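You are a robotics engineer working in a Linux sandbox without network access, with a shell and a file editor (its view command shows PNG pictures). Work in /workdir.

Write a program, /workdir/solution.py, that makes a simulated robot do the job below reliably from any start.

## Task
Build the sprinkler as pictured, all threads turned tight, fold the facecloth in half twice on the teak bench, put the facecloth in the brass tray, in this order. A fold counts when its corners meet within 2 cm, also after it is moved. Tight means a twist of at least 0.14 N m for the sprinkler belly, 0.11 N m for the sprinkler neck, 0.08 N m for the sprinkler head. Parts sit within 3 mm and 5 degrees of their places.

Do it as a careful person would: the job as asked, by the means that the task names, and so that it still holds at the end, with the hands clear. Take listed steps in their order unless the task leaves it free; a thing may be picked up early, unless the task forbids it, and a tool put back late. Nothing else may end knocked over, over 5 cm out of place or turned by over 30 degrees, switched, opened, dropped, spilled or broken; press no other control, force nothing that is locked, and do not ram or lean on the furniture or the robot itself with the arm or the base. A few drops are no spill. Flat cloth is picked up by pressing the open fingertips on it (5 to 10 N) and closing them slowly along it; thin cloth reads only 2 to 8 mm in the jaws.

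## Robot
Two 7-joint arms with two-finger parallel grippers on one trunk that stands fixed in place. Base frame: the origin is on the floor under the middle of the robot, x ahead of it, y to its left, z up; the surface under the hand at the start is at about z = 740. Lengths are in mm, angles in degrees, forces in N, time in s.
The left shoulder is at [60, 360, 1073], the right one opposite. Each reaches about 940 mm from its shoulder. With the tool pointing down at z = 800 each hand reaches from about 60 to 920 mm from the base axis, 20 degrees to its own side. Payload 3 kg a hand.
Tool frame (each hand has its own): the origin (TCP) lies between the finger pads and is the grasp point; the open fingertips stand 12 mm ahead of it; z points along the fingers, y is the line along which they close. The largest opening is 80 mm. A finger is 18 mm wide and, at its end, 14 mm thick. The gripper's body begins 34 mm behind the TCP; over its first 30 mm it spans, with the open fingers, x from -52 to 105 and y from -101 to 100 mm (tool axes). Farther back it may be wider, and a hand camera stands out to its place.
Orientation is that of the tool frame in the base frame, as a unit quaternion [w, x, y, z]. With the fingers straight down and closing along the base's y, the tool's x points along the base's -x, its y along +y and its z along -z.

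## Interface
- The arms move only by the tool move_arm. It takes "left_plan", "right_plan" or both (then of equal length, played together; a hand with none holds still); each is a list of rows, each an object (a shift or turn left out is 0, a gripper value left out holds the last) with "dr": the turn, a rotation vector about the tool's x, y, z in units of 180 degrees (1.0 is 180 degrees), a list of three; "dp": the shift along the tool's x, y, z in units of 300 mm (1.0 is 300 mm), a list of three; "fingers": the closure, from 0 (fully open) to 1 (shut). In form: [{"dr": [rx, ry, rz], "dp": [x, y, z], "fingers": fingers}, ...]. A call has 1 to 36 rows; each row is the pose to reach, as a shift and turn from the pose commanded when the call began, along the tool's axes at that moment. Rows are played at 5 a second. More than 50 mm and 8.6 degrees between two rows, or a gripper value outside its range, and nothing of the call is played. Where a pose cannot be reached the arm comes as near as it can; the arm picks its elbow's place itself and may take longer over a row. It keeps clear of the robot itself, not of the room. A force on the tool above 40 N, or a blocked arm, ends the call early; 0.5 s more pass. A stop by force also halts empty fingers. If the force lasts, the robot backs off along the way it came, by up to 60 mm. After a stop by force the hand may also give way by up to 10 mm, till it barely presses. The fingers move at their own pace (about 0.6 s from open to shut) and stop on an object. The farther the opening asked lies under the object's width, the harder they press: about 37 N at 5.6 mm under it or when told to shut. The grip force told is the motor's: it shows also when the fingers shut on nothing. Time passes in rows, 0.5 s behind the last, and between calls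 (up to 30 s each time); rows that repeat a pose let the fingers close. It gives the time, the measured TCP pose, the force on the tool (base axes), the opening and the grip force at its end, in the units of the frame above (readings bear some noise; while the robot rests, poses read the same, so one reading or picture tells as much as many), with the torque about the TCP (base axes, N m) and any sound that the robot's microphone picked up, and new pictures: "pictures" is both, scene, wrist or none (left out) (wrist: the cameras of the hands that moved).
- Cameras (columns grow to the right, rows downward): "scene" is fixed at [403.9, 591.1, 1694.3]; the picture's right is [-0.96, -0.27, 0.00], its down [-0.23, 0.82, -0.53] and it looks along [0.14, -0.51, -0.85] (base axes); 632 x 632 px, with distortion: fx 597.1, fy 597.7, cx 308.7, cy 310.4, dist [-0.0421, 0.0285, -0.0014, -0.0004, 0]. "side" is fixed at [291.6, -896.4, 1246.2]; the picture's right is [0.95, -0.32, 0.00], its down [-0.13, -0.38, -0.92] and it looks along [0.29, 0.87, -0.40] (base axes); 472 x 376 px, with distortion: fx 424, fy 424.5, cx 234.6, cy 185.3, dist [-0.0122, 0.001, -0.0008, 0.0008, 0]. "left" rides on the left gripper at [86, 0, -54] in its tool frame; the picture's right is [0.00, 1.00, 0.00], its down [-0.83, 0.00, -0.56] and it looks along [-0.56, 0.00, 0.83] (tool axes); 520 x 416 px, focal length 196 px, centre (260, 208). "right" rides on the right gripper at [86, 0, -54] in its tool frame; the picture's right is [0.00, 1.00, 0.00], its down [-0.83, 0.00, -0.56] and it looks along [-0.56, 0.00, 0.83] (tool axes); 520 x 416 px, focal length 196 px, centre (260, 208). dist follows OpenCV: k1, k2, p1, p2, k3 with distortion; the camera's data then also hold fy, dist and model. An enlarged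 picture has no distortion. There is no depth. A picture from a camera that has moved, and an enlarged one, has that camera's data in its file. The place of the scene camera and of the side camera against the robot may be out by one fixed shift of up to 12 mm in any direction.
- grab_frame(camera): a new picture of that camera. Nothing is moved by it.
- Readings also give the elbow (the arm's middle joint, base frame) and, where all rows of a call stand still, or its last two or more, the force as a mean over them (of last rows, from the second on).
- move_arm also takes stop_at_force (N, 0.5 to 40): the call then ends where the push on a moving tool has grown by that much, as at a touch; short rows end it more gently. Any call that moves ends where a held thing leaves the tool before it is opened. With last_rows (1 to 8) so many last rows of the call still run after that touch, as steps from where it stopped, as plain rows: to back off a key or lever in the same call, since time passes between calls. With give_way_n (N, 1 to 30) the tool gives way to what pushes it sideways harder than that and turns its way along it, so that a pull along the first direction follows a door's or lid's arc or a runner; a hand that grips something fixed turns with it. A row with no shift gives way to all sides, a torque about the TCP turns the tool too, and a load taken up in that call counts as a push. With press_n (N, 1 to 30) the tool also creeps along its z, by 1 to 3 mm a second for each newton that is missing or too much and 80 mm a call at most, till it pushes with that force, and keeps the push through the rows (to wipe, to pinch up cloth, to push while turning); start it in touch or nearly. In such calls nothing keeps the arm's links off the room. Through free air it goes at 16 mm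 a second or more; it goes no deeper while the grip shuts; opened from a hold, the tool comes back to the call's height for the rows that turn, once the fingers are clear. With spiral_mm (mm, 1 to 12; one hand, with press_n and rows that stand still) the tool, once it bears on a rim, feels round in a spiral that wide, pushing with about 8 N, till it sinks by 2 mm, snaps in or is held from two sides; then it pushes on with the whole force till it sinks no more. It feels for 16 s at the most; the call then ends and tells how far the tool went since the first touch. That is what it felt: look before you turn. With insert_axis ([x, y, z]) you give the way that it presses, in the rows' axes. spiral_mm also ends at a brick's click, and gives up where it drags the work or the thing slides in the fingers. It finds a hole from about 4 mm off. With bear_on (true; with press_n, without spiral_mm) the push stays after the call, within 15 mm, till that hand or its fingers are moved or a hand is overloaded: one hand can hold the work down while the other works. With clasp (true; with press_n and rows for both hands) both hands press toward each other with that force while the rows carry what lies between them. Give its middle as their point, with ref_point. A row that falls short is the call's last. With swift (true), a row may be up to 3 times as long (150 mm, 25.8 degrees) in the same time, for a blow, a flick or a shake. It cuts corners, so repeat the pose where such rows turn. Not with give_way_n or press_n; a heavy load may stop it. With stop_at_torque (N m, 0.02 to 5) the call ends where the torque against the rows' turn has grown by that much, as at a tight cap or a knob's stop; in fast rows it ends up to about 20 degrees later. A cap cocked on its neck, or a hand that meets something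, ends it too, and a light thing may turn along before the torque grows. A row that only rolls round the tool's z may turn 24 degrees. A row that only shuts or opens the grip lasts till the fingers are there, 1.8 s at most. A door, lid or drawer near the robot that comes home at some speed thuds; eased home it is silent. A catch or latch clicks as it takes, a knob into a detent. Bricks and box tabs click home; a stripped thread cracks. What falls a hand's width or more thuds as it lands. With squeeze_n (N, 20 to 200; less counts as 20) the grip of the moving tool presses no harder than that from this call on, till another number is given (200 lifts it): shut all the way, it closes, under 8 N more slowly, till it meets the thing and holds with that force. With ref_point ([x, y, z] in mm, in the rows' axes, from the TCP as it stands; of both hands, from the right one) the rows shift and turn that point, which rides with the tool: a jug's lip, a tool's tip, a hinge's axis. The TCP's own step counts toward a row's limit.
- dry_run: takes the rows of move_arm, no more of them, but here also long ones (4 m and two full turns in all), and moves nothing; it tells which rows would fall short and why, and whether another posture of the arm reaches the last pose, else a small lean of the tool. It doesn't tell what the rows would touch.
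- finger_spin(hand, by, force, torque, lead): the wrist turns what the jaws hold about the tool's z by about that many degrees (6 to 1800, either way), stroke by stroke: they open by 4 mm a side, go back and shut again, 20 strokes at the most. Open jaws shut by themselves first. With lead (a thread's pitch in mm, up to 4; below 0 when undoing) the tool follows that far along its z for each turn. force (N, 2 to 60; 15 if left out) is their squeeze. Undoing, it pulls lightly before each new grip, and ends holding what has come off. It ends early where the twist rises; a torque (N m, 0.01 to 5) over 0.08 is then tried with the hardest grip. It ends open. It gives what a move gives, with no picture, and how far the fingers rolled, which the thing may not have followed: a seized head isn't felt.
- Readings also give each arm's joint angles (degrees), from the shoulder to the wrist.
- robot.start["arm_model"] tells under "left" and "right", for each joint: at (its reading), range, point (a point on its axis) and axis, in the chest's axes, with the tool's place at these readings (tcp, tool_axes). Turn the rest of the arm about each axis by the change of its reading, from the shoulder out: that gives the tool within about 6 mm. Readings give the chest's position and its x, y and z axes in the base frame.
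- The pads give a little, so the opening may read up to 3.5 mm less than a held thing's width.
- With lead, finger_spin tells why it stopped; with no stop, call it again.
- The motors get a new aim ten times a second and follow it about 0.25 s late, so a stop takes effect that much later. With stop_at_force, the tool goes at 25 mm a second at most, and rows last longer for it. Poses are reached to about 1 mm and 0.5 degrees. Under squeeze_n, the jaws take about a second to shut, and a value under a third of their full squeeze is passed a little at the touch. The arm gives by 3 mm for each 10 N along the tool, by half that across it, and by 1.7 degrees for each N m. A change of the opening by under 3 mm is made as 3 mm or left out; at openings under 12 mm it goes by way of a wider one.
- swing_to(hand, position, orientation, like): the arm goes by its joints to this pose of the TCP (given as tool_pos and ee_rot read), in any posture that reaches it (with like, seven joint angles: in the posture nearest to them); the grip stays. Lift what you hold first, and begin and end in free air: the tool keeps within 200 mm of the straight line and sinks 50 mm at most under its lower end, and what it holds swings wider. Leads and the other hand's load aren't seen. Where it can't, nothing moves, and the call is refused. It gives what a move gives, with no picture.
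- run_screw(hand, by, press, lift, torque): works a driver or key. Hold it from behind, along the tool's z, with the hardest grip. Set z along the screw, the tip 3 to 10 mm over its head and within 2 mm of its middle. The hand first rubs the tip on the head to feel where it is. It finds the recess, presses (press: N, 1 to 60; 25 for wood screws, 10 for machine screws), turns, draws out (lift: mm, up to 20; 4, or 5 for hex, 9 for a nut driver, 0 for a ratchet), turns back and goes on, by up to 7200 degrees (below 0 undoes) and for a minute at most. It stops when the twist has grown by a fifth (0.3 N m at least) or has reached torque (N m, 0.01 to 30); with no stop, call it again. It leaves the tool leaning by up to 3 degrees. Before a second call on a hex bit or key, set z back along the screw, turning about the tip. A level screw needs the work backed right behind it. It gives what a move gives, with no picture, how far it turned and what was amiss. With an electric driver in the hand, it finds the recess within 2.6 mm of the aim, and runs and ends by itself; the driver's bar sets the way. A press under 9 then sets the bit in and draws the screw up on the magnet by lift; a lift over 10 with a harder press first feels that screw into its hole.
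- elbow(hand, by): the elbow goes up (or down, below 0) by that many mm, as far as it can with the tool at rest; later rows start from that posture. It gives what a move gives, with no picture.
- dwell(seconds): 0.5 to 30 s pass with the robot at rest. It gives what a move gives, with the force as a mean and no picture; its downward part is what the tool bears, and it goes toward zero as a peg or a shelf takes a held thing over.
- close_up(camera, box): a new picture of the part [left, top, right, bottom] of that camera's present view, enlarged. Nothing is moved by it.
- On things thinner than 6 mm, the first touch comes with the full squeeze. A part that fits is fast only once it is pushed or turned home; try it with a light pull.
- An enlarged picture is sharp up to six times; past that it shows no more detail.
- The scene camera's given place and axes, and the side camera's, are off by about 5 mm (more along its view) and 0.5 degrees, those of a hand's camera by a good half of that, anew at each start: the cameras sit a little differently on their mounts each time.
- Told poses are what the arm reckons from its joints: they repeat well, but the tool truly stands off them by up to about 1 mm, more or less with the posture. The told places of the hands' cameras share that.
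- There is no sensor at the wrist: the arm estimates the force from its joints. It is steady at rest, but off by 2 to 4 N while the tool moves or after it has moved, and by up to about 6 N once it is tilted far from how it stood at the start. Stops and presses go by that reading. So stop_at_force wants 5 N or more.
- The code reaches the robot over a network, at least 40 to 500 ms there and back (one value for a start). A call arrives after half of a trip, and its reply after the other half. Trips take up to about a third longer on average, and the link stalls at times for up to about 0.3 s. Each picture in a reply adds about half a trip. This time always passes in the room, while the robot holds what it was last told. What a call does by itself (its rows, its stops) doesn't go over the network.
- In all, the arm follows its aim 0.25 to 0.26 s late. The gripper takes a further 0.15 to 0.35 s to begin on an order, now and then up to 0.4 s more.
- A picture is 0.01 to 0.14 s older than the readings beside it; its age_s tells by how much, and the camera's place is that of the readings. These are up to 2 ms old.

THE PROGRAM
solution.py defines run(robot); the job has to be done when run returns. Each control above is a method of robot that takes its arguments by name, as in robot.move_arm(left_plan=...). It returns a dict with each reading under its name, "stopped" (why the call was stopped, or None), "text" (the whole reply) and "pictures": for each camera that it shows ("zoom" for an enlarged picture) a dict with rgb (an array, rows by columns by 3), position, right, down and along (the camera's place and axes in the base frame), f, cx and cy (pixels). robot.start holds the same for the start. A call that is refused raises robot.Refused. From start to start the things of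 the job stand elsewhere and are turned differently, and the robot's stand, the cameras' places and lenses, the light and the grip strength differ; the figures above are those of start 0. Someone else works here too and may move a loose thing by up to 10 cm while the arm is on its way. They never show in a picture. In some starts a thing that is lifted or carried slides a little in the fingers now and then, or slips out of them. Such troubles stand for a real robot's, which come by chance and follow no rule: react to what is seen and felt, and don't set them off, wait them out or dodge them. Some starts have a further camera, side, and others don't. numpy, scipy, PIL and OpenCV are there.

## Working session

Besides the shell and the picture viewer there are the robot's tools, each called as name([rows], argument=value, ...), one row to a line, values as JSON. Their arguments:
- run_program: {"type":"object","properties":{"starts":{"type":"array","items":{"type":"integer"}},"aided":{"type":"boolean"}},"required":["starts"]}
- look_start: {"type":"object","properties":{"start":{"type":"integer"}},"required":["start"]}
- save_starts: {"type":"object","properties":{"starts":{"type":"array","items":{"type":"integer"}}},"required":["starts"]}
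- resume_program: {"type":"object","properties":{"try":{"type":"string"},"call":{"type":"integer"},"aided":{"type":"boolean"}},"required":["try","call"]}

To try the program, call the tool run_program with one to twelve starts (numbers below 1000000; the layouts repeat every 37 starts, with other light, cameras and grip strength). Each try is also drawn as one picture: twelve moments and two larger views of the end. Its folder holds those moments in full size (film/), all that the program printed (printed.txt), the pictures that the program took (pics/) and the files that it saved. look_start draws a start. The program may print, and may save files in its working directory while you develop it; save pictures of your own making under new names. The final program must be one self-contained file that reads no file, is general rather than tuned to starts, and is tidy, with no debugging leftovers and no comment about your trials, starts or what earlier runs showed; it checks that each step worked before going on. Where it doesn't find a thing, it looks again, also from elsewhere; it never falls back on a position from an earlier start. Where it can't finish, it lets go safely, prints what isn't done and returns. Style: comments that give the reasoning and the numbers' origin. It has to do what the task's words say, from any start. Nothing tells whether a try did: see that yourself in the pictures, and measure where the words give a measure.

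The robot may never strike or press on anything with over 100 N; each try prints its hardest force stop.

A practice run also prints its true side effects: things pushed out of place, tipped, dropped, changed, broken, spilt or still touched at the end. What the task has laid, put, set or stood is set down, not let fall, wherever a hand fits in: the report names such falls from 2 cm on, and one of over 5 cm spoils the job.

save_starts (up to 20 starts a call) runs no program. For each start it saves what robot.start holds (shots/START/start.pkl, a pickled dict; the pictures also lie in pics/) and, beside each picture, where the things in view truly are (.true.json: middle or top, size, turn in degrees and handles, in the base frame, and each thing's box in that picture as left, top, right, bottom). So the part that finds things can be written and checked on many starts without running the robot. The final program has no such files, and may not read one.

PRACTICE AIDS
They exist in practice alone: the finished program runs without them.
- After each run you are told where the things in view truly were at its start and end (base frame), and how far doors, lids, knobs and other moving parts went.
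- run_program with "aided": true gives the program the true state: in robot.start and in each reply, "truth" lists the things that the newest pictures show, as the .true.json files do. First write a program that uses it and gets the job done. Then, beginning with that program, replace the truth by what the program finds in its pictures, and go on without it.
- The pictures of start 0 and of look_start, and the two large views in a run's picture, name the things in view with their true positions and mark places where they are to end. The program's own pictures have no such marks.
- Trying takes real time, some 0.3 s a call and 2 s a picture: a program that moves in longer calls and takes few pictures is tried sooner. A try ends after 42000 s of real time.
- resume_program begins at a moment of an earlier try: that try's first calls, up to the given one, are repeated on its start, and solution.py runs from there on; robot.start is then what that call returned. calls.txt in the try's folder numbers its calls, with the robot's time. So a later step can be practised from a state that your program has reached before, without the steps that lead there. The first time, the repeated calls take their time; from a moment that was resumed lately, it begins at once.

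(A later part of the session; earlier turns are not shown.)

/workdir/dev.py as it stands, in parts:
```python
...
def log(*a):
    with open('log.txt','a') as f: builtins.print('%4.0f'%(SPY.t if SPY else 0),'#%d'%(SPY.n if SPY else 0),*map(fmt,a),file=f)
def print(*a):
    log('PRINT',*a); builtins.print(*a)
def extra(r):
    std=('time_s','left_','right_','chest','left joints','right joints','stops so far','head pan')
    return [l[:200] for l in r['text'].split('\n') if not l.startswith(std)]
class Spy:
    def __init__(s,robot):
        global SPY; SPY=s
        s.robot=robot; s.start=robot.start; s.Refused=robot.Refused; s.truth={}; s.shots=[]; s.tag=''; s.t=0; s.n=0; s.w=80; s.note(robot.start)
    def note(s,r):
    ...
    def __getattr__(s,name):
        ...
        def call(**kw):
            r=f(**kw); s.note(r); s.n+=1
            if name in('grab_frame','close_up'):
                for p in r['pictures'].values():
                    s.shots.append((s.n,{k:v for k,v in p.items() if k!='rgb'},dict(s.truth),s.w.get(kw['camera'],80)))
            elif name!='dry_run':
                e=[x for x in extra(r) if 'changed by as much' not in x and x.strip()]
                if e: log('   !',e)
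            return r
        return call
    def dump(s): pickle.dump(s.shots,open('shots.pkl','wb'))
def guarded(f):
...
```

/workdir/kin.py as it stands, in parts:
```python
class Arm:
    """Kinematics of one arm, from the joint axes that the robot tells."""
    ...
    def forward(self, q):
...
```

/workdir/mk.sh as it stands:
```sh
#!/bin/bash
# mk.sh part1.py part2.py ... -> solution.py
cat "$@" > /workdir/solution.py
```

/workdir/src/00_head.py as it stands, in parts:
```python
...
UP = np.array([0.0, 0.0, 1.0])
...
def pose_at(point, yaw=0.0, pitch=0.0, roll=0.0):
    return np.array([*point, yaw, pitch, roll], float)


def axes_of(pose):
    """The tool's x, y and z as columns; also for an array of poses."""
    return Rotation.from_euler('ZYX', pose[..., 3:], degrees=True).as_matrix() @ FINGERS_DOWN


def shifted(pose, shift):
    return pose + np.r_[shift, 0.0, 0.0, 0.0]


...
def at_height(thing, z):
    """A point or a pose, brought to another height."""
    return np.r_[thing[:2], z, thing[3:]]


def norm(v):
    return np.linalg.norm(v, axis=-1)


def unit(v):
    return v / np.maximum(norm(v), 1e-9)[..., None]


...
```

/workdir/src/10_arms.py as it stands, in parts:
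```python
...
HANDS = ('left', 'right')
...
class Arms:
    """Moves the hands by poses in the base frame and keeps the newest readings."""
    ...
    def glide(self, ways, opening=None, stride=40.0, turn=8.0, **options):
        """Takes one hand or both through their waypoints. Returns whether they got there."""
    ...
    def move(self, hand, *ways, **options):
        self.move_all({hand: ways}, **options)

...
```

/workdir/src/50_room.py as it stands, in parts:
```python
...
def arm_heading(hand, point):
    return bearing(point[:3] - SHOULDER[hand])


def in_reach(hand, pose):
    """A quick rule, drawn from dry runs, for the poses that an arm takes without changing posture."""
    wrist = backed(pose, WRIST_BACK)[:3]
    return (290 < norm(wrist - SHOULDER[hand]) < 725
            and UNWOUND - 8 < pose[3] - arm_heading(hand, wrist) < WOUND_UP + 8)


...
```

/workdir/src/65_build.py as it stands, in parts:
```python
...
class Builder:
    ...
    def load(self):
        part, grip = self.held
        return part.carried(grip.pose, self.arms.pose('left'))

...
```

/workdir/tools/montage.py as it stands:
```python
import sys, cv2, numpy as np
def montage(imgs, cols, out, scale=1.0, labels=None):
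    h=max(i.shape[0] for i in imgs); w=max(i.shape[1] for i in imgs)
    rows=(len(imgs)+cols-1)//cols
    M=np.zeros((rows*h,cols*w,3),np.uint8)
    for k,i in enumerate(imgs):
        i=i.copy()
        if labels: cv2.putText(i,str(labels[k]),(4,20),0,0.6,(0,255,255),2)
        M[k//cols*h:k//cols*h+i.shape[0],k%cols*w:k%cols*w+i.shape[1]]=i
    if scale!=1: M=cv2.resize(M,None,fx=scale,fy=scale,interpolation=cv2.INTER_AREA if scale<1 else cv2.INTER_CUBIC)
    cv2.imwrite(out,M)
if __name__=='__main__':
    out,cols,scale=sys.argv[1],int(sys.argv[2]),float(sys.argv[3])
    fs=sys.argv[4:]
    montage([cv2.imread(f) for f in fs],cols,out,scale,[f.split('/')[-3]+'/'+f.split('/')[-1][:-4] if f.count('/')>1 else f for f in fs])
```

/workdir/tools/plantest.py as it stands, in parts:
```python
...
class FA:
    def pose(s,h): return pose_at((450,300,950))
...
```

```bash
cd /workdir
sed -i "s/'stops so far','head pan')/'stops so far','head pan','hardest press')/" dev.py
sed -n 100,103p runs/024_start4/calls.txt | cut -c1-300; ls runs/024_start4; cat old/kin.py; python3 -c "
import pickle; s=pickle.load(open('shots/0/start.pkl','rb')); import pprint; m=s['arm_model']; print(m.keys()); pprint.pprint(m['left'],width=200,compact=True); print([k for k in s])"
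```

```text
100 175.4 s move_arm
101 176.3 s move_arm
102 177.8 s move_arm
103 181.4 s move_arm
calls.txt
film
film.png
log.txt
pics
printed.txt
shots.pkl
solution.py

class Arm:
    """Kinematics of one arm, from the joint axes that the robot tells."""
    def __init__(self, model, chest):
        self.at = np.array(model['at'], float)
        self.low, self.high = np.array(model['range'], float).T
        self.points = np.array(model['point'], float) + chest
        self.axes = np.array([unit(a) for a in model['axis']])
        self.tcp = np.array(model['tcp'], float) + chest
        self.tool = np.array(model['tool_axes'], float).T

    def forward(self, q):
        turns = Rot.from_rotvec(self.axes * np.radians(q - self.at)[:, None]).as_matrix()
        R, t = np.eye(3), np.zeros(3)
        points, axes = np.empty((7, 3)), np.empty((7, 3))
        for i in range(7):
            points[i], axes[i] = R @ self.points[i] + t, R @ self.axes[i]
            R = R @ turns[i]
            t = points[i] - R @ self.points[i]
        return R @ self.tcp + t, R @ self.tool, points, axes

    def follow(self, q, poses):
        """joint angles along poses; returns list of q, worst miss"""
        q = np.array(q, float); out = []; worst = 0
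        for p, R in poses:
            for it in range(12):
                p0, R0, points, axes = self.forward(q)
                err = np.r_[(p - p0) / 300, Rot.from_matrix(R @ R0.T).as_rotvec()]
                miss = np.linalg.norm(err) * 300
                if miss < 0.5: break
                J = np.vstack([np.cross(axes, p0 - points).T / 300, axes.T])
                room = np.minimum(q - self.low, self.high - q)
                w = np.ones(7)
                for _ in range(2):
                    Jw = J * w
                    dq = np.degrees(w * (Jw.T @ np.linalg.solve(Jw @ Jw.T + 1e-4 * np.eye(6), err)))
                    toward = np.sign(dq) == np.sign(q - (self.low + self.high) / 2)
                    w = np.where(toward, np.clip(room / 25, 0.01, 1), 1)
                q = np.clip(q + dq * min(1, 15 / np.abs(dq).max()), self.low, self.high)
            worst = max(worst, miss); out.append(q)
        return out, worst

def interp(ways, step=40, astep=8):
    out = []
    for (p0, R0), (p, R) in zip(ways, ways[1:]):
        rv = Rot.from_matrix(R0.T @ R).as_rotvec()
        n = int(max(1, np.ceil(np.linalg.norm(p - p0) / step), np.ceil(np.degrees(np.linalg.norm(rv)) / astep)))
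        out += [(p0 + (p - p0) * k / n, R0 @ Rot.from_rotvec(rv * k / n).as_matrix()) for k in range(1, n + 1)]
    return out
dict_keys(['left', 'right'])
{'at': [8.34, -5.96, 6.63, 135.16, 0.88, 50.76, 14.37],
 'axis': [[0.0, 0.0, -1.0], [0.145, 0.9894, 0.0], [0.1027, -0.0151, -0.9946], [0.2576, 0.9662, 0.012], [-0.7504, 0.1922, 0.6325], [0.2482, 0.9687, 0.0], [-0.0001, 0.0, 1.0]],
 'point': [[60.0, 360.0, 0.0], [60.0, 360.0, 0.0], [27.5, 364.8, 314.3], [106.8, 343.5, 322.8], [445.2, 255.5, 143.8], [445.2, 255.5, 143.8], [530.4, 233.7, 36.8]],
 'range': [[-164.0, 164.0], [-99.0, 99.0], [-164.0, 164.0], [6.0, 174.0], [-164.0, 164.0], [-33.0, 179.0], [-209.0, 119.0]],
 'slides': [False, False, False, False, False, False, False],
 'tcp': [530.4, 233.7, -63.2],
 'tool_axes': [[-1.0, 0.0, -0.0001], [0.0, 1.0, 0.0], [0.0001, 0.0, -1.0]]}
['stopped', 'text', 'time_s', 'left_tool_pos', 'left_ee_rot', 'left_contact_force', 'left_ft_torque', 'left_grip_width', 'left_finger_force', 'left_joint angles', 'left_elbow', 'right_tool_pos', 'right_ee_rot', 'right_contact_force', 'right_ft_torque', 'right_grip_width', 'right_finger_force', 'right_joint angles', 'right_elbow', 'chest position', 'chest axes', 'pictures', 'arm_model']
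```

View /workdir/runs/024_start4/film.png

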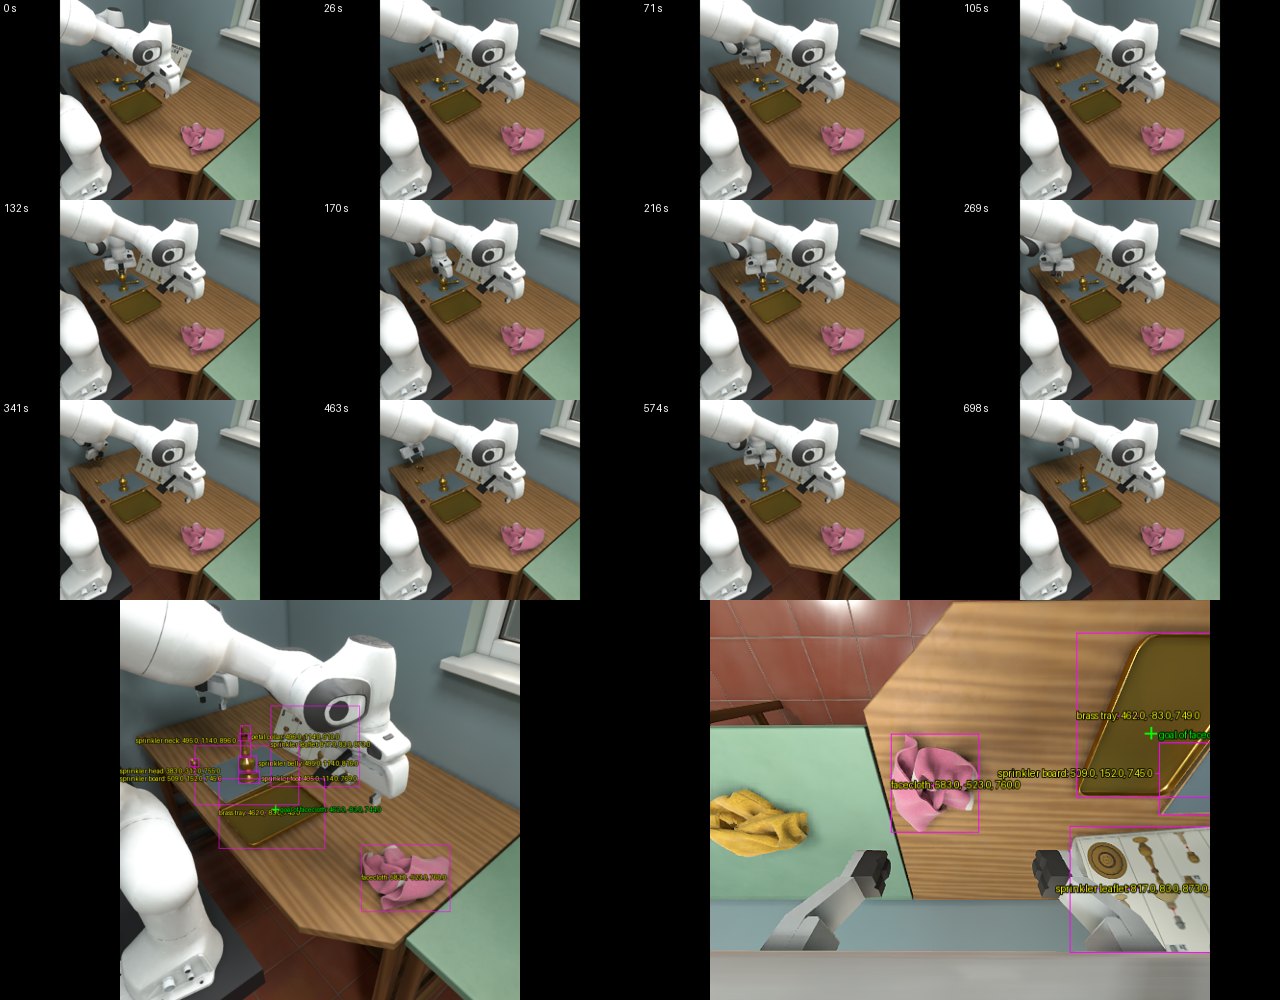

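```bash
cd /workdir && python3 - <<'EOF'
s=open('dev.py').read()
s=s.replace("s.shots=[];","s.shots=[]; s.moves=[];")
s=s.replace("            elif name!='dry_run':\n","            elif name!='dry_run':\n                s.moves.append((s.n,name,kw,{k:v for k,v in r.items() if k not in('pictures','truth')}))\n")
s=s.replace("def dump(s): pickle.dump(s.shots,open('shots.pkl','wb'))","def dump(s): pickle.dump(s.shots,open('shots.pkl','wb')); pickle.dump(({k:v for k,v in s.start.items() if k!='pictures'},s.moves),open('moves.pkl','wb'))")
open('dev.py','w').write(s)
EOF
cat > e6.py <<'EOF'
@guarded
def run(R):
    A=Arms(R); rng=np.random.default_rng(int(A.pose('left')[0]))
    p=A.pose('right'); A.move('right',at_height(p,max(p[2],1060)),pose_at([450,-450,1060]))
    home=pose_at([450,300,1080])
    for k in range(24):
        while True:
            xy=[rng.uniform(300,600),rng.uniform(150,520)]
            q=pose_at([*xy,rng.uniform(1000,1080)],0,rng.choice([0,rng.uniform(-45,68)])); q[3]=arm_heading('left',q)+rng.uniform(-150,95)
            if in_reach('left',q): break
        ok=A.glide({'left':[q]})
        log(ok,q,A.reply['left_joint angles'])
        if k%3==2:
            A.glide({'left':[home]}); log('   home',A.reply['left_joint angles'],A.reply['left_elbow'])
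        if k%6==5:
            A.glide({'left':[home]*20}); log('   rest',A.reply['left_joint angles'])
    for by in (-60,30,100):
        A.reply=R.elbow(hand='left',by=by); log('elbow',by,A.reply['left_joint angles'],A.reply['left_elbow'])
        A.glide({'left':[shifted(home,UP*30),home]}); log('   then',A.reply['left_joint angles'],A.reply['left_elbow'])
EOF
./mk.sh src/*.py dev.py e6.py
```

```text
(no output)
```

run_program(starts=[23,26], aided=true)

```text
start 23: the program ran to its end; ended at 113 s after 43 calls; force stops 0; side effects: none; picture: runs/025_start23/film.png
truly, at the start (base frame, mm): sprinkler foot middle [429.0, 280.0, 769.0], turned 86.0 degrees; sieve thimble middle [283.0, 267.0, 749.0], turned -78.0 degrees; petal collar middle [375.0, 349.0, 755.0], turned -92.0 degrees; sprinkler belly middle [530.0, 311.0, 776.0], turned -92.0 degrees; sprinkler neck middle [407.0, 398.0, 761.0], turned -53.0 degrees; sprinkler head middle [310.0, 507.0, 753.0], turned -9.0 degrees; facecloth middle [564.0, -273.0, 761.0], its own corners [[520.0, -177.0, 775.0], [616.0, -169.0, 743.0], [592.0, -229.0, 766.0], [452.0, -315.0, 747.0]], 29% lying open; teak bench top [633.0, 228.0, 740.0], turned -90.0 degrees; towel tray top [411.0, 95.0, 744.0], turned -89.0 degrees; sprinkler board middle [445.0, 356.0, 745.0], turned -89.0 degrees; brass tray middle [411.0, 95.0, 749.0], turned -89.0 degrees; sprinkler leaflet middle [757.0, 225.0, 873.0], turned -90.0 degrees
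truly, at the end (base frame, mm): sprinkler foot middle [429.0, 280.0, 769.0], turned 86.0 degrees; sieve thimble middle [283.0, 267.0, 749.0], turned -78.0 degrees; petal collar middle [375.0, 349.0, 755.0], turned -92.0 degrees; sprinkler belly middle [530.0, 311.0, 776.0], turned -92.0 degrees; sprinkler neck middle [407.0, 398.0, 761.0], turned -53.0 degrees; sprinkler head middle [310.0, 507.0, 753.0], turned -9.0 degrees; facecloth middle [564.0, -273.0, 761.0], its own corners [[520.0, -177.0, 775.0], [616.0, -169.0, 743.0], [592.0, -229.0, 766.0], [452.0, -315.0, 747.0]], 29% lying open; teak bench top [633.0, 228.0, 740.0], turned -90.0 degrees; towel tray top [411.0, 95.0, 744.0], turned -89.0 degrees; sprinkler board middle [445.0, 356.0, 745.0], turned -89.0 degrees; brass tray middle [411.0, 95.0, 749.0], turned -89.0 degrees; sprinkler leaflet middle [757.0, 225.0, 873.0], turned -90.0 degrees

start 26: the program ran to its end; ended at 133 s after 43 calls; force stops 0; side effects: none; picture: runs/025_start26/film.png
truly, at the start (base frame, mm): sprinkler foot middle [468.0, 315.0, 769.0], turned -66.0 degrees; sieve thimble middle [350.0, 293.0, 762.0], turned -140.0 degrees; petal collar middle [287.0, 273.0, 754.0], turned -174.0 degrees; sprinkler belly middle [523.0, 421.0, 776.0], turned 29.0 degrees; sprinkler neck middle [407.0, 420.0, 761.0], turned 130.0 degrees; sprinkler head middle [350.0, 369.0, 763.0], turned 36.0 degrees; facecloth middle [538.0, -324.0, 760.0], its own corners [[498.0, -231.0, 775.0], [592.0, -218.0, 743.0], [579.0, -277.0, 765.0], [425.0, -359.0, 745.0]], 31% lying open; teak bench top [633.0, 228.0, 740.0], turned -90.0 degrees; towel tray top [455.0, 68.0, 744.0], turned -78.0 degrees; sprinkler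 board middle [426.0, 376.0, 745.0], turned -82.0 degrees; sprinkler leaflet middle [778.0, 191.0, 873.0], turned -83.0 degrees; brass tray middle [455.0, 68.0, 749.0], turned -78.0 degrees
truly, at the end (base frame, mm): sprinkler foot middle [468.0, 315.0, 769.0], turned -66.0 degrees; sieve thimble middle [350.0, 293.0, 762.0], turned -140.0 degrees; petal collar middle [287.0, 273.0, 754.0], turned -174.0 degrees; sprinkler belly middle [523.0, 421.0, 776.0], turned 29.0 degrees; sprinkler neck middle [407.0, 420.0, 761.0], turned 130.0 degrees; sprinkler head middle [350.0, 369.0, 763.0], turned 36.0 degrees; facecloth middle [538.0, -324.0, 760.0], its own corners [[498.0, -231.0, 775.0], [592.0, -218.0, 743.0], [579.0, -277.0, 765.0], [425.0, -359.0, 745.0]], 31% lying open; teak bench top [633.0, 228.0, 740.0], turned -90.0 degrees; towel tray top [455.0, 68.0, 744.0], turned -78.0 degrees; sprinkler board middle [426.0, 376.0, 745.0], turned -82.0 degrees; brass tray middle [455.0, 68.0, 749.0], turned -78.0 degrees; sprinkler leaflet middle [778.0, 191.0, 873.0], turned -83.0 degrees
```

```bash
cd /workdir && cut -c6-130 runs/025_start23/log.txt; grep -E "home|rest|elbow|then" runs/025_start26/log.txt | cut -c6-130
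```

```text
#2 True [319.6 313.4 1054.9 52 47 0] [-5.2 -28.5 -6.5 151.4 26.4 94.3 35.1]
#3 True [434.3 447.8 1044.5 -123.4 0 0] [23.2 -32.7 -34.8 149.4 -20.9 59.9 -120.2]
#4 True [434.4 266.4 1054.4 -0.89 27.5 0] [12.3 -9.4 -0.9 129.4 4.8 87.4 9.8]
#5    home [10.1 -27.5 -1.5 145 -0.1 62.4 8.5] [-11.2 375.1 1391]
#6 True [342.8 420.8 1077.9 102.4 -16.7 0] [-22 -50.6 17.9 159.9 -3.3 70 93.1]
#7 True [339.6 178.6 1056.3 -34.7 0 0] [33.6 -38.3 -0.5 156.6 -0.7 61.8 -1.5]
#8 True [555 268.6 1048 6 47.3 0] [16.1 24.3 -12.3 89.4 12.7 113.5 9]
#9    home [20.7 -27.8 -10.7 144.9 -5.7 62.6 13.9] [-6.1 401.1 1389.9]
#10    rest [20.6 -27.8 -10.9 144.8 -5.8 62.8 13.7]
#11 True [589.2 255.4 1074.7 -143.2 -14.9 0] [40.2 5.8 -33.9 110.2 14.1 76.8 -142.2]
#12 True [336.5 297.7 1059.9 -129.2 0 0] [31.5 -52.7 -17.2 162.8 -14.8 68.9 -102.6]
#13 True [494.9 369.1 1070.8 -56.6 26.1 0] [12.3 -8.8 -4.8 127.7 -20.4 80.3 -42]
#14    home [8.7 -27.8 0 145.3 0.1 61.9 8.5] [-13.1 370.9 1390.9]
#15 True [420.9 260.1 1041.5 -91 -35.3 0] [46.6 -39.5 -44.1 156.9 11.1 49.5 -89.3]
#16 True [375 325 1005.9 28.2 48.4 0] [5.3 -6.4 -10.4 137.3 16.6 94.5 18.2]
#17 True [381.8 465 1049.3 30.8 31 0] [-3.1 -15.7 -17 136.3 1.7 89.3 11.5]
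#18    home [10.2 -27.2 -1.2 144.9 -0.6 62.3 9.4] [-10.1 373.9 1392]
#19    rest [10.1 -27.4 -1.3 145 -0.6 62.4 9.4]
#20 True [517.6 425.1 1064.7 50.3 -44.8 0] [-37.6 -28.4 33.2 154.6 -44.3 23.5 84.2]
#21 True [531.3 155.5 1074.4 -19.2 0 0] [14.5 -6 8.8 125 1.1 60.9 3.2]
#22 True [424.9 368.4 1044.7 21.4 24.7 0] [0.3 -15.5 -5.1 137 6.1 82 15.2]
#23    home [6.9 -27.1 1.8 144.8 0.6 62.7 7.9] [-10.9 366 1392]
#24 True [385.9 293.6 1040.6 -13.2 0 0] [10.6 -37.8 0.8 158.7 0.6 58.7 -2.2]
#25 True [352.4 493 1016.8 -15.7 3.5 0] [-5.3 -38.1 -18.4 160.3 -15.1 60.3 -27.1]
#26 True [511.5 476.8 1007.1 51.3 7.2 0] [-6.5 -6.1 -9.2 134.5 3.7 57.7 33.7]
#27    home [9.7 -27.7 -0.8 145.3 -0.6 62.1 9.1] [-12 373.1 1391]
#28    rest [9.6 -27 -1 144.6 -0.4 62.8 8.9]
#29 True [398.4 308.2 1039.4 -56.5 0 0] [19.5 -36.1 -10.5 157.2 -7.3 58.4 -41.7]
#30 True [532 419.9 1033.7 100.5 30.6 0] [-4.4 -7.4 -12.4 134.4 33.7 61 65.2]
#31 True [355.9 173.2 1026.8 -100.8 49.3 0] [30.7 -12.3 20.5 142.1 -32.4 85.8 -38.2]
#32    home [8.9 -27.8 -0.4 145.3 0.2 62.3 8.8] [-13 372.1 1390.9]
#33 True [565.9 362 1052.8 53.9 0 0] [-1.4 -5.9 1.2 128.3 0.2 57.5 53.4]
#34 True [479.6 375.1 1040.3 26.6 25.3 0] [-1.9 -5.6 -4.1 127.3 8.4 82.3 17.9]
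#35 True [403.5 427.8 1044.8 58 0 0] [-11.3 -34.3 0.1 155.7 -0.1 58.3 46.9]
#36    home [7.8 -27.2 0.9 144.7 0.5 62.6 8.1] [-10.2 368 1391.9]
#37    rest [7.7 -27.2 0.8 144.8 0.7 62.5 8.4]
#38 elbow -60 [66.6 -44.2 -50.1 142.7 -33.8 72.7 37.6] [46.1 553 1336.1]
#39    then [66.5 -44.2 -49.8 142.8 -34.3 72.6 37.5] [44.9 552.1 1337]
#40 elbow 30 [55 -37 -41.1 143.8 -25.6 67.8 30.1] [24 506 1363]
#41    then [54.4 -36.5 -40.9 143.6 -24.5 67.7 29.7] [23.8 503 1363.9]
#42    ! [left hand out of reach, approached as far as the arm can: row 1]
#42 elbow 100 [25.6 -28.3 -15.7 144.7 -7.9 63.1 15.6] [-2.1 415 1389]
#43    then [25.3 -28.7 -15 145 -8.4 62.9 15.6] [-5 414 1388]
#5    home [1.1 -27.6 6.9 145 3.6 62.4 5.7] [-14 351.7 1391]
#9    home [-8.9 -28.8 16.2 145.1 8.8 62.5 1.8] [-17.9 324 1388.1]
#10    rest [-8.9 -28.7 16.3 144.8 8.6 63.2 1.8]
#14    home [-9.1 -28.1 16.4 144.4 8.3 63.6 1.8] [-14 324 1389]
#18    home [0.6 -27.5 7.5 144.7 3.9 62.9 5.4] [-14 349.9 1391.1]
#19    rest [0.6 -27.5 7.5 144.8 3.9 62.7 5.5]
#23    home [3.7 -27.7 4.8 145.1 2.3 62.4 6.8] [-15.2 358 1390.9]
#27    home [16.9 -27.5 -7.5 144.7 -3.6 62.8 11.9] [-7.1 390.9 1391]
#28    rest [16.8 -27.8 -7.3 145.1 -4.1 62.2 12.1]
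#32    home [22.2 -27.8 -12.4 144.7 -6.3 62.8 14] [-3.9 405.1 1389.9]
#36    home [31.7 -29.1 -21.2 144.5 -11.1 63.9 18.6] [1.9 431.2 1386]
#37    rest [31.8 -29.5 -21.2 144.9 -11.4 63.3 18]
#38 elbow -60 [69.3 -46.9 -51.8 142.6 -36.5 74.2 39.3] [52 566.1 1326.1]
#39    then [69.4 -46.7 -51.7 142.5 -36.3 74.2 39.9] [52.1 565 1326.9]
#40 elbow 30 [58.9 -39.1 -44.2 143.6 -28.3 69.1 32.9] [30.1 521.1 1356.1]
#41    then [58.2 -38.7 -43.9 143.6 -27.5 68.7 32.1] [29 519.1 1356.9]
#42 elbow 100 [35.8 -30.2 -24.9 144.6 -13.3 63.8 20.2] [4 443.1 1384]
#43    then [35.4 -30.1 -24.4 144.6 -13.4 64 19.6] [4 442 1384]
```

```bash
cd /workdir && cat > tools/ik1.py <<'EOF'
exec(open('/workdir/tools/env.py').read())
Rot=Rotation
exec(open('/workdir/old/kin.py').read())
np.set_printoptions(precision=1,suppress=True,linewidth=200)
data=[]
for run in sys.argv[1:]:
    start,moves=pickle.load(open(f'{run}/moves.pkl','rb')); arm=Arm(start['arm_model']['left'],np.array(start['chest position'])); prev=start
    for n,name,kw,r in moves:
        if name=='move_arm' and 'left_plan' in kw and not r['stopped']:
            q0=np.array(prev['left_joint angles']); p,R,_,_=arm.forward(q0)
            poses=[(p+R@np.array(w.get('dp',[0,0,0]))*300,R@Rot.from_rotvec(np.array(w.get('dr',[0,0,0]))*np.pi).as_matrix()) for w in kw['left_plan']]
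            q1=np.array(r['left_joint angles'])
            if np.abs(q1-q0).max()>10: data.append((arm,q0,poses,q1))
        prev=r
def emu(arm,q,poses,w,bias,k):
    for p,R in poses:
        for it in range(2):
            p0,R0,points,axes=arm.forward(q)
            err=np.r_[(p-p0)/300,Rot.from_matrix(R@R0.T).as_rotvec()]
            J=np.vstack([np.cross(axes,p0-points).T/300,axes.T]); Jw=J*w
            P=Jw.T@np.linalg.inv(Jw@J.T+1e-5*np.eye(6))
            q=q+np.degrees(P@err)+(np.eye(7)-P@J)@(k*(bias-q))
    return q
def cost(w,bias,k): return np.array([emu(a,q0,ps,w,bias,k)[2]-q1[2] for a,q0,ps,q1 in data])
e=cost(np.ones(7),0,0); print(len(data),e.std(),e)
for k in (0.002,0.005,0.01):
    mid=(data[0][0].low+data[0][0].high)/2
    print(k,cost(np.ones(7),mid,k).std(),cost(np.ones(7),data[0][0].at,k).std())
r=optimize.least_squares(lambda x:cost(np.exp(np.r_[0,x]),0,0),np.zeros(6),max_nfev=5); print(np.exp(r.x),r.fun.std(),r.fun)
EOF
time python3 tools/ik1.py runs/025*
```

```text
64 0.8731765175559842 [-0.1 -0.4 -0.2  0.1  0.5 -0.1 -1.1  0.5 -4.1  0.4  0.3 -0.3  0.6  0.1 -0.4 -0.4  1.4 -0.6 -0.1 -0.1  0.1 -0.2 -0.2  1.2 -0.3 -0.5 -0.9  1.7  0.2 -0.  -0.4 -0.3  0.1 -0.2 -0.2  0.2  0.2  0.  -1.2
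  1.1 -0.4  1.2  0.9  0.4  0.3  1.8  1.4 -2.4  0.2  0.1  0.3 -0.3  0.5  0.3 -1.3 -0.7  0.2  0.6  0.2  0.2  0.  -0.8 -0.9  0.1]
0.002 0.9269062360026407 0.7897009967439191
0.005 1.6901489136464705 1.1981345163573611
0.01 3.116350008929722 2.19780712230647
[1.1 1.  0.8 1.1 1.1 1. ] 0.8135459680469429 [ 0.  -0.3 -0.2  0.   0.3  0.4 -1.2  0.5 -3.5  0.1  0.2 -0.3  1.1 -0.4 -0.5 -0.3  0.4  0.3 -0.2 -0.1  0.1 -0.5  0.   1.4 -0.3 -0.5 -0.6  1.6  0.   0.  -0.6 -0.1 -0.1 -0.1 -0.3  0.2 -0.1  0.2 -0.5
  1.2 -0.3  0.7  1.2  0.4  0.5  1.4  1.4 -2.4  0.2  0.2  0.2 -0.3  0.4  0.3 -1.1 -0.8 -0.1  1.5 -0.1  0.   0.1 -0.1 -1.3  0.2]
real	0m9.176s
user	0m9.256s
sys	0m0.087s
```

```bash
cd /workdir && cat > src/08_chain.py <<'EOF'


# ---------------------------------------------------------------- the arms' joints and links
# Balls that fill the links, measured from pictures: the joint that they count from (0 is the
# shoulder's), two (joint's axis, distance) steps from it, and the radius. The forearm bows out
# to one side of the wrist.
LINK_BALLS = [
    (2, (2, 50), (3, 0), 62), (3, (3, 55), (4, 0), 58), (3, (3, -55), (4, 0), 58),  # elbow
    (4, (4, 310), (5, 0), 60), (4, (4, 230), (5, 0), 60), (4, (4, 160), (5, -50), 50),  # forearm
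    (4, (4, 85), (5, -85), 42), (4, (4, 0), (5, -82), 54), (4, (4, 0), (5, -30), 54),
    (4, (4, 0), (5, 8), 52), (6, (6, 140), (5, 0), 52), (6, (6, 90), (5, 0), 50),  # wrist
    (6, (6, 35), (5, 0), 52)]


class Chain:
    """One arm's kinematics, from the model that the robot tells. Angles are in degrees."""

    def __init__(self, start, hand):
        model = start['arm_model'][hand]
        chest, turn = np.array(start['chest position']), np.array(start['chest axes'])
        self.told = np.array(model['at'], float)
        self.low, self.high = np.array(model['range'], float).T
        self.points = chest + np.array([*model['point'], model['tcp']]) @ turn
        self.axes = unit(np.array(model['axis']) @ turn)
        self.tool = (np.array(model['tool_axes']) @ turn).T

    def forward(self, joints):
        """A point on each joint's axis and, last, the TCP; the joints' axes; the tool's axes."""
        turns = Rotation.from_rotvec(self.axes * (joints - self.told)[:, None], degrees=True).as_matrix()
        points, axes, turn = self.points.copy(), self.axes.copy(), np.eye(3)
        for k in range(7):
            axes[k] = turn @ self.axes[k]
            turn = turn @ turns[k]
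            points[k + 1] = points[k] + turn @ (self.points[k + 1] - self.points[k])
        return points, axes, turn @ self.tool

    def track(self, joints, poses):
        """The joints at each of these near poses, or None if one is out of reach.

        The robot, too, turns its joints as little as it can, which sets where the elbow goes.
        """
        postures = []
        for pose, wanted in zip(poses, axes_of(poses)):
            for _ in range(6):
                points, axes, tool = self.forward(joints)
                miss = np.r_[(pose[:3] - points[7]) / 300, np.cross(tool.T, wanted.T).sum(0) / 2]
                if norm(miss) < 0.005:
                    break
                slopes = np.c_[np.cross(axes, points[7] - points[:7]) / 300, axes]
                step = slopes @ np.linalg.solve(slopes.T @ slopes + 1e-4 * np.eye(6), miss)
                joints = joints + np.degrees(step)
            if norm(miss) > 0.005 or (joints < self.low + 3).any() or (joints > self.high - 3).any():
                return None
            postures.append(joints)
        return postures

    def balls(self, joints):
        """The links as balls: their centres and radii."""
        points, axes, tool = self.forward(joints)
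        centres = [points[joint] + axes[first] * far + axes[second] * aside
                   for joint, (first, far), (second, aside), _ in LINK_BALLS]
        handle = points[7] + tool @ [-65, 0, -125]  # on the wrist, opposite the camera
        return np.array([*centres, handle]), np.array([ball[3] for ball in LINK_BALLS] + [38])
EOF
cat > tools/ik2.py <<'EOF'
exec(open('/workdir/tools/env.py').read())
ims=[]
for st in (0,4):
  S=pickle.load(open(f'shots/{st}/start.pkl','rb'))
  for cam in ('scene','side'):
    if cam not in S['pictures']: continue
    p=S['pictures'][cam]; im=p['rgb'][:,:,::-1].copy(); A=np.array([p['right'],p['down'],p['along']])
    for h in HANDS:
        C=Chain(S,h); cs,rs=C.balls(np.array(S[h+'_joint angles']))
        for c,r in zip(cs,rs):
            l=A@(c-p['position'])
            if l[2]>100: cv2.circle(im,(int(p['cx']+p['f']*l[0]/l[2]),int(p['cy']+p['f']*l[1]/l[2])),int(p['f']*r/l[2]),(0,0,255) if h=='left' else (255,0,0),1)
    ims.append(cv2.resize(im,(int(im.shape[1]*500/im.shape[0]),500)))
cv2.imwrite('v/a.png',np.hstack(ims[:3]))
EOF
python3 tools/ik2.py
```

```text
(no output)
```

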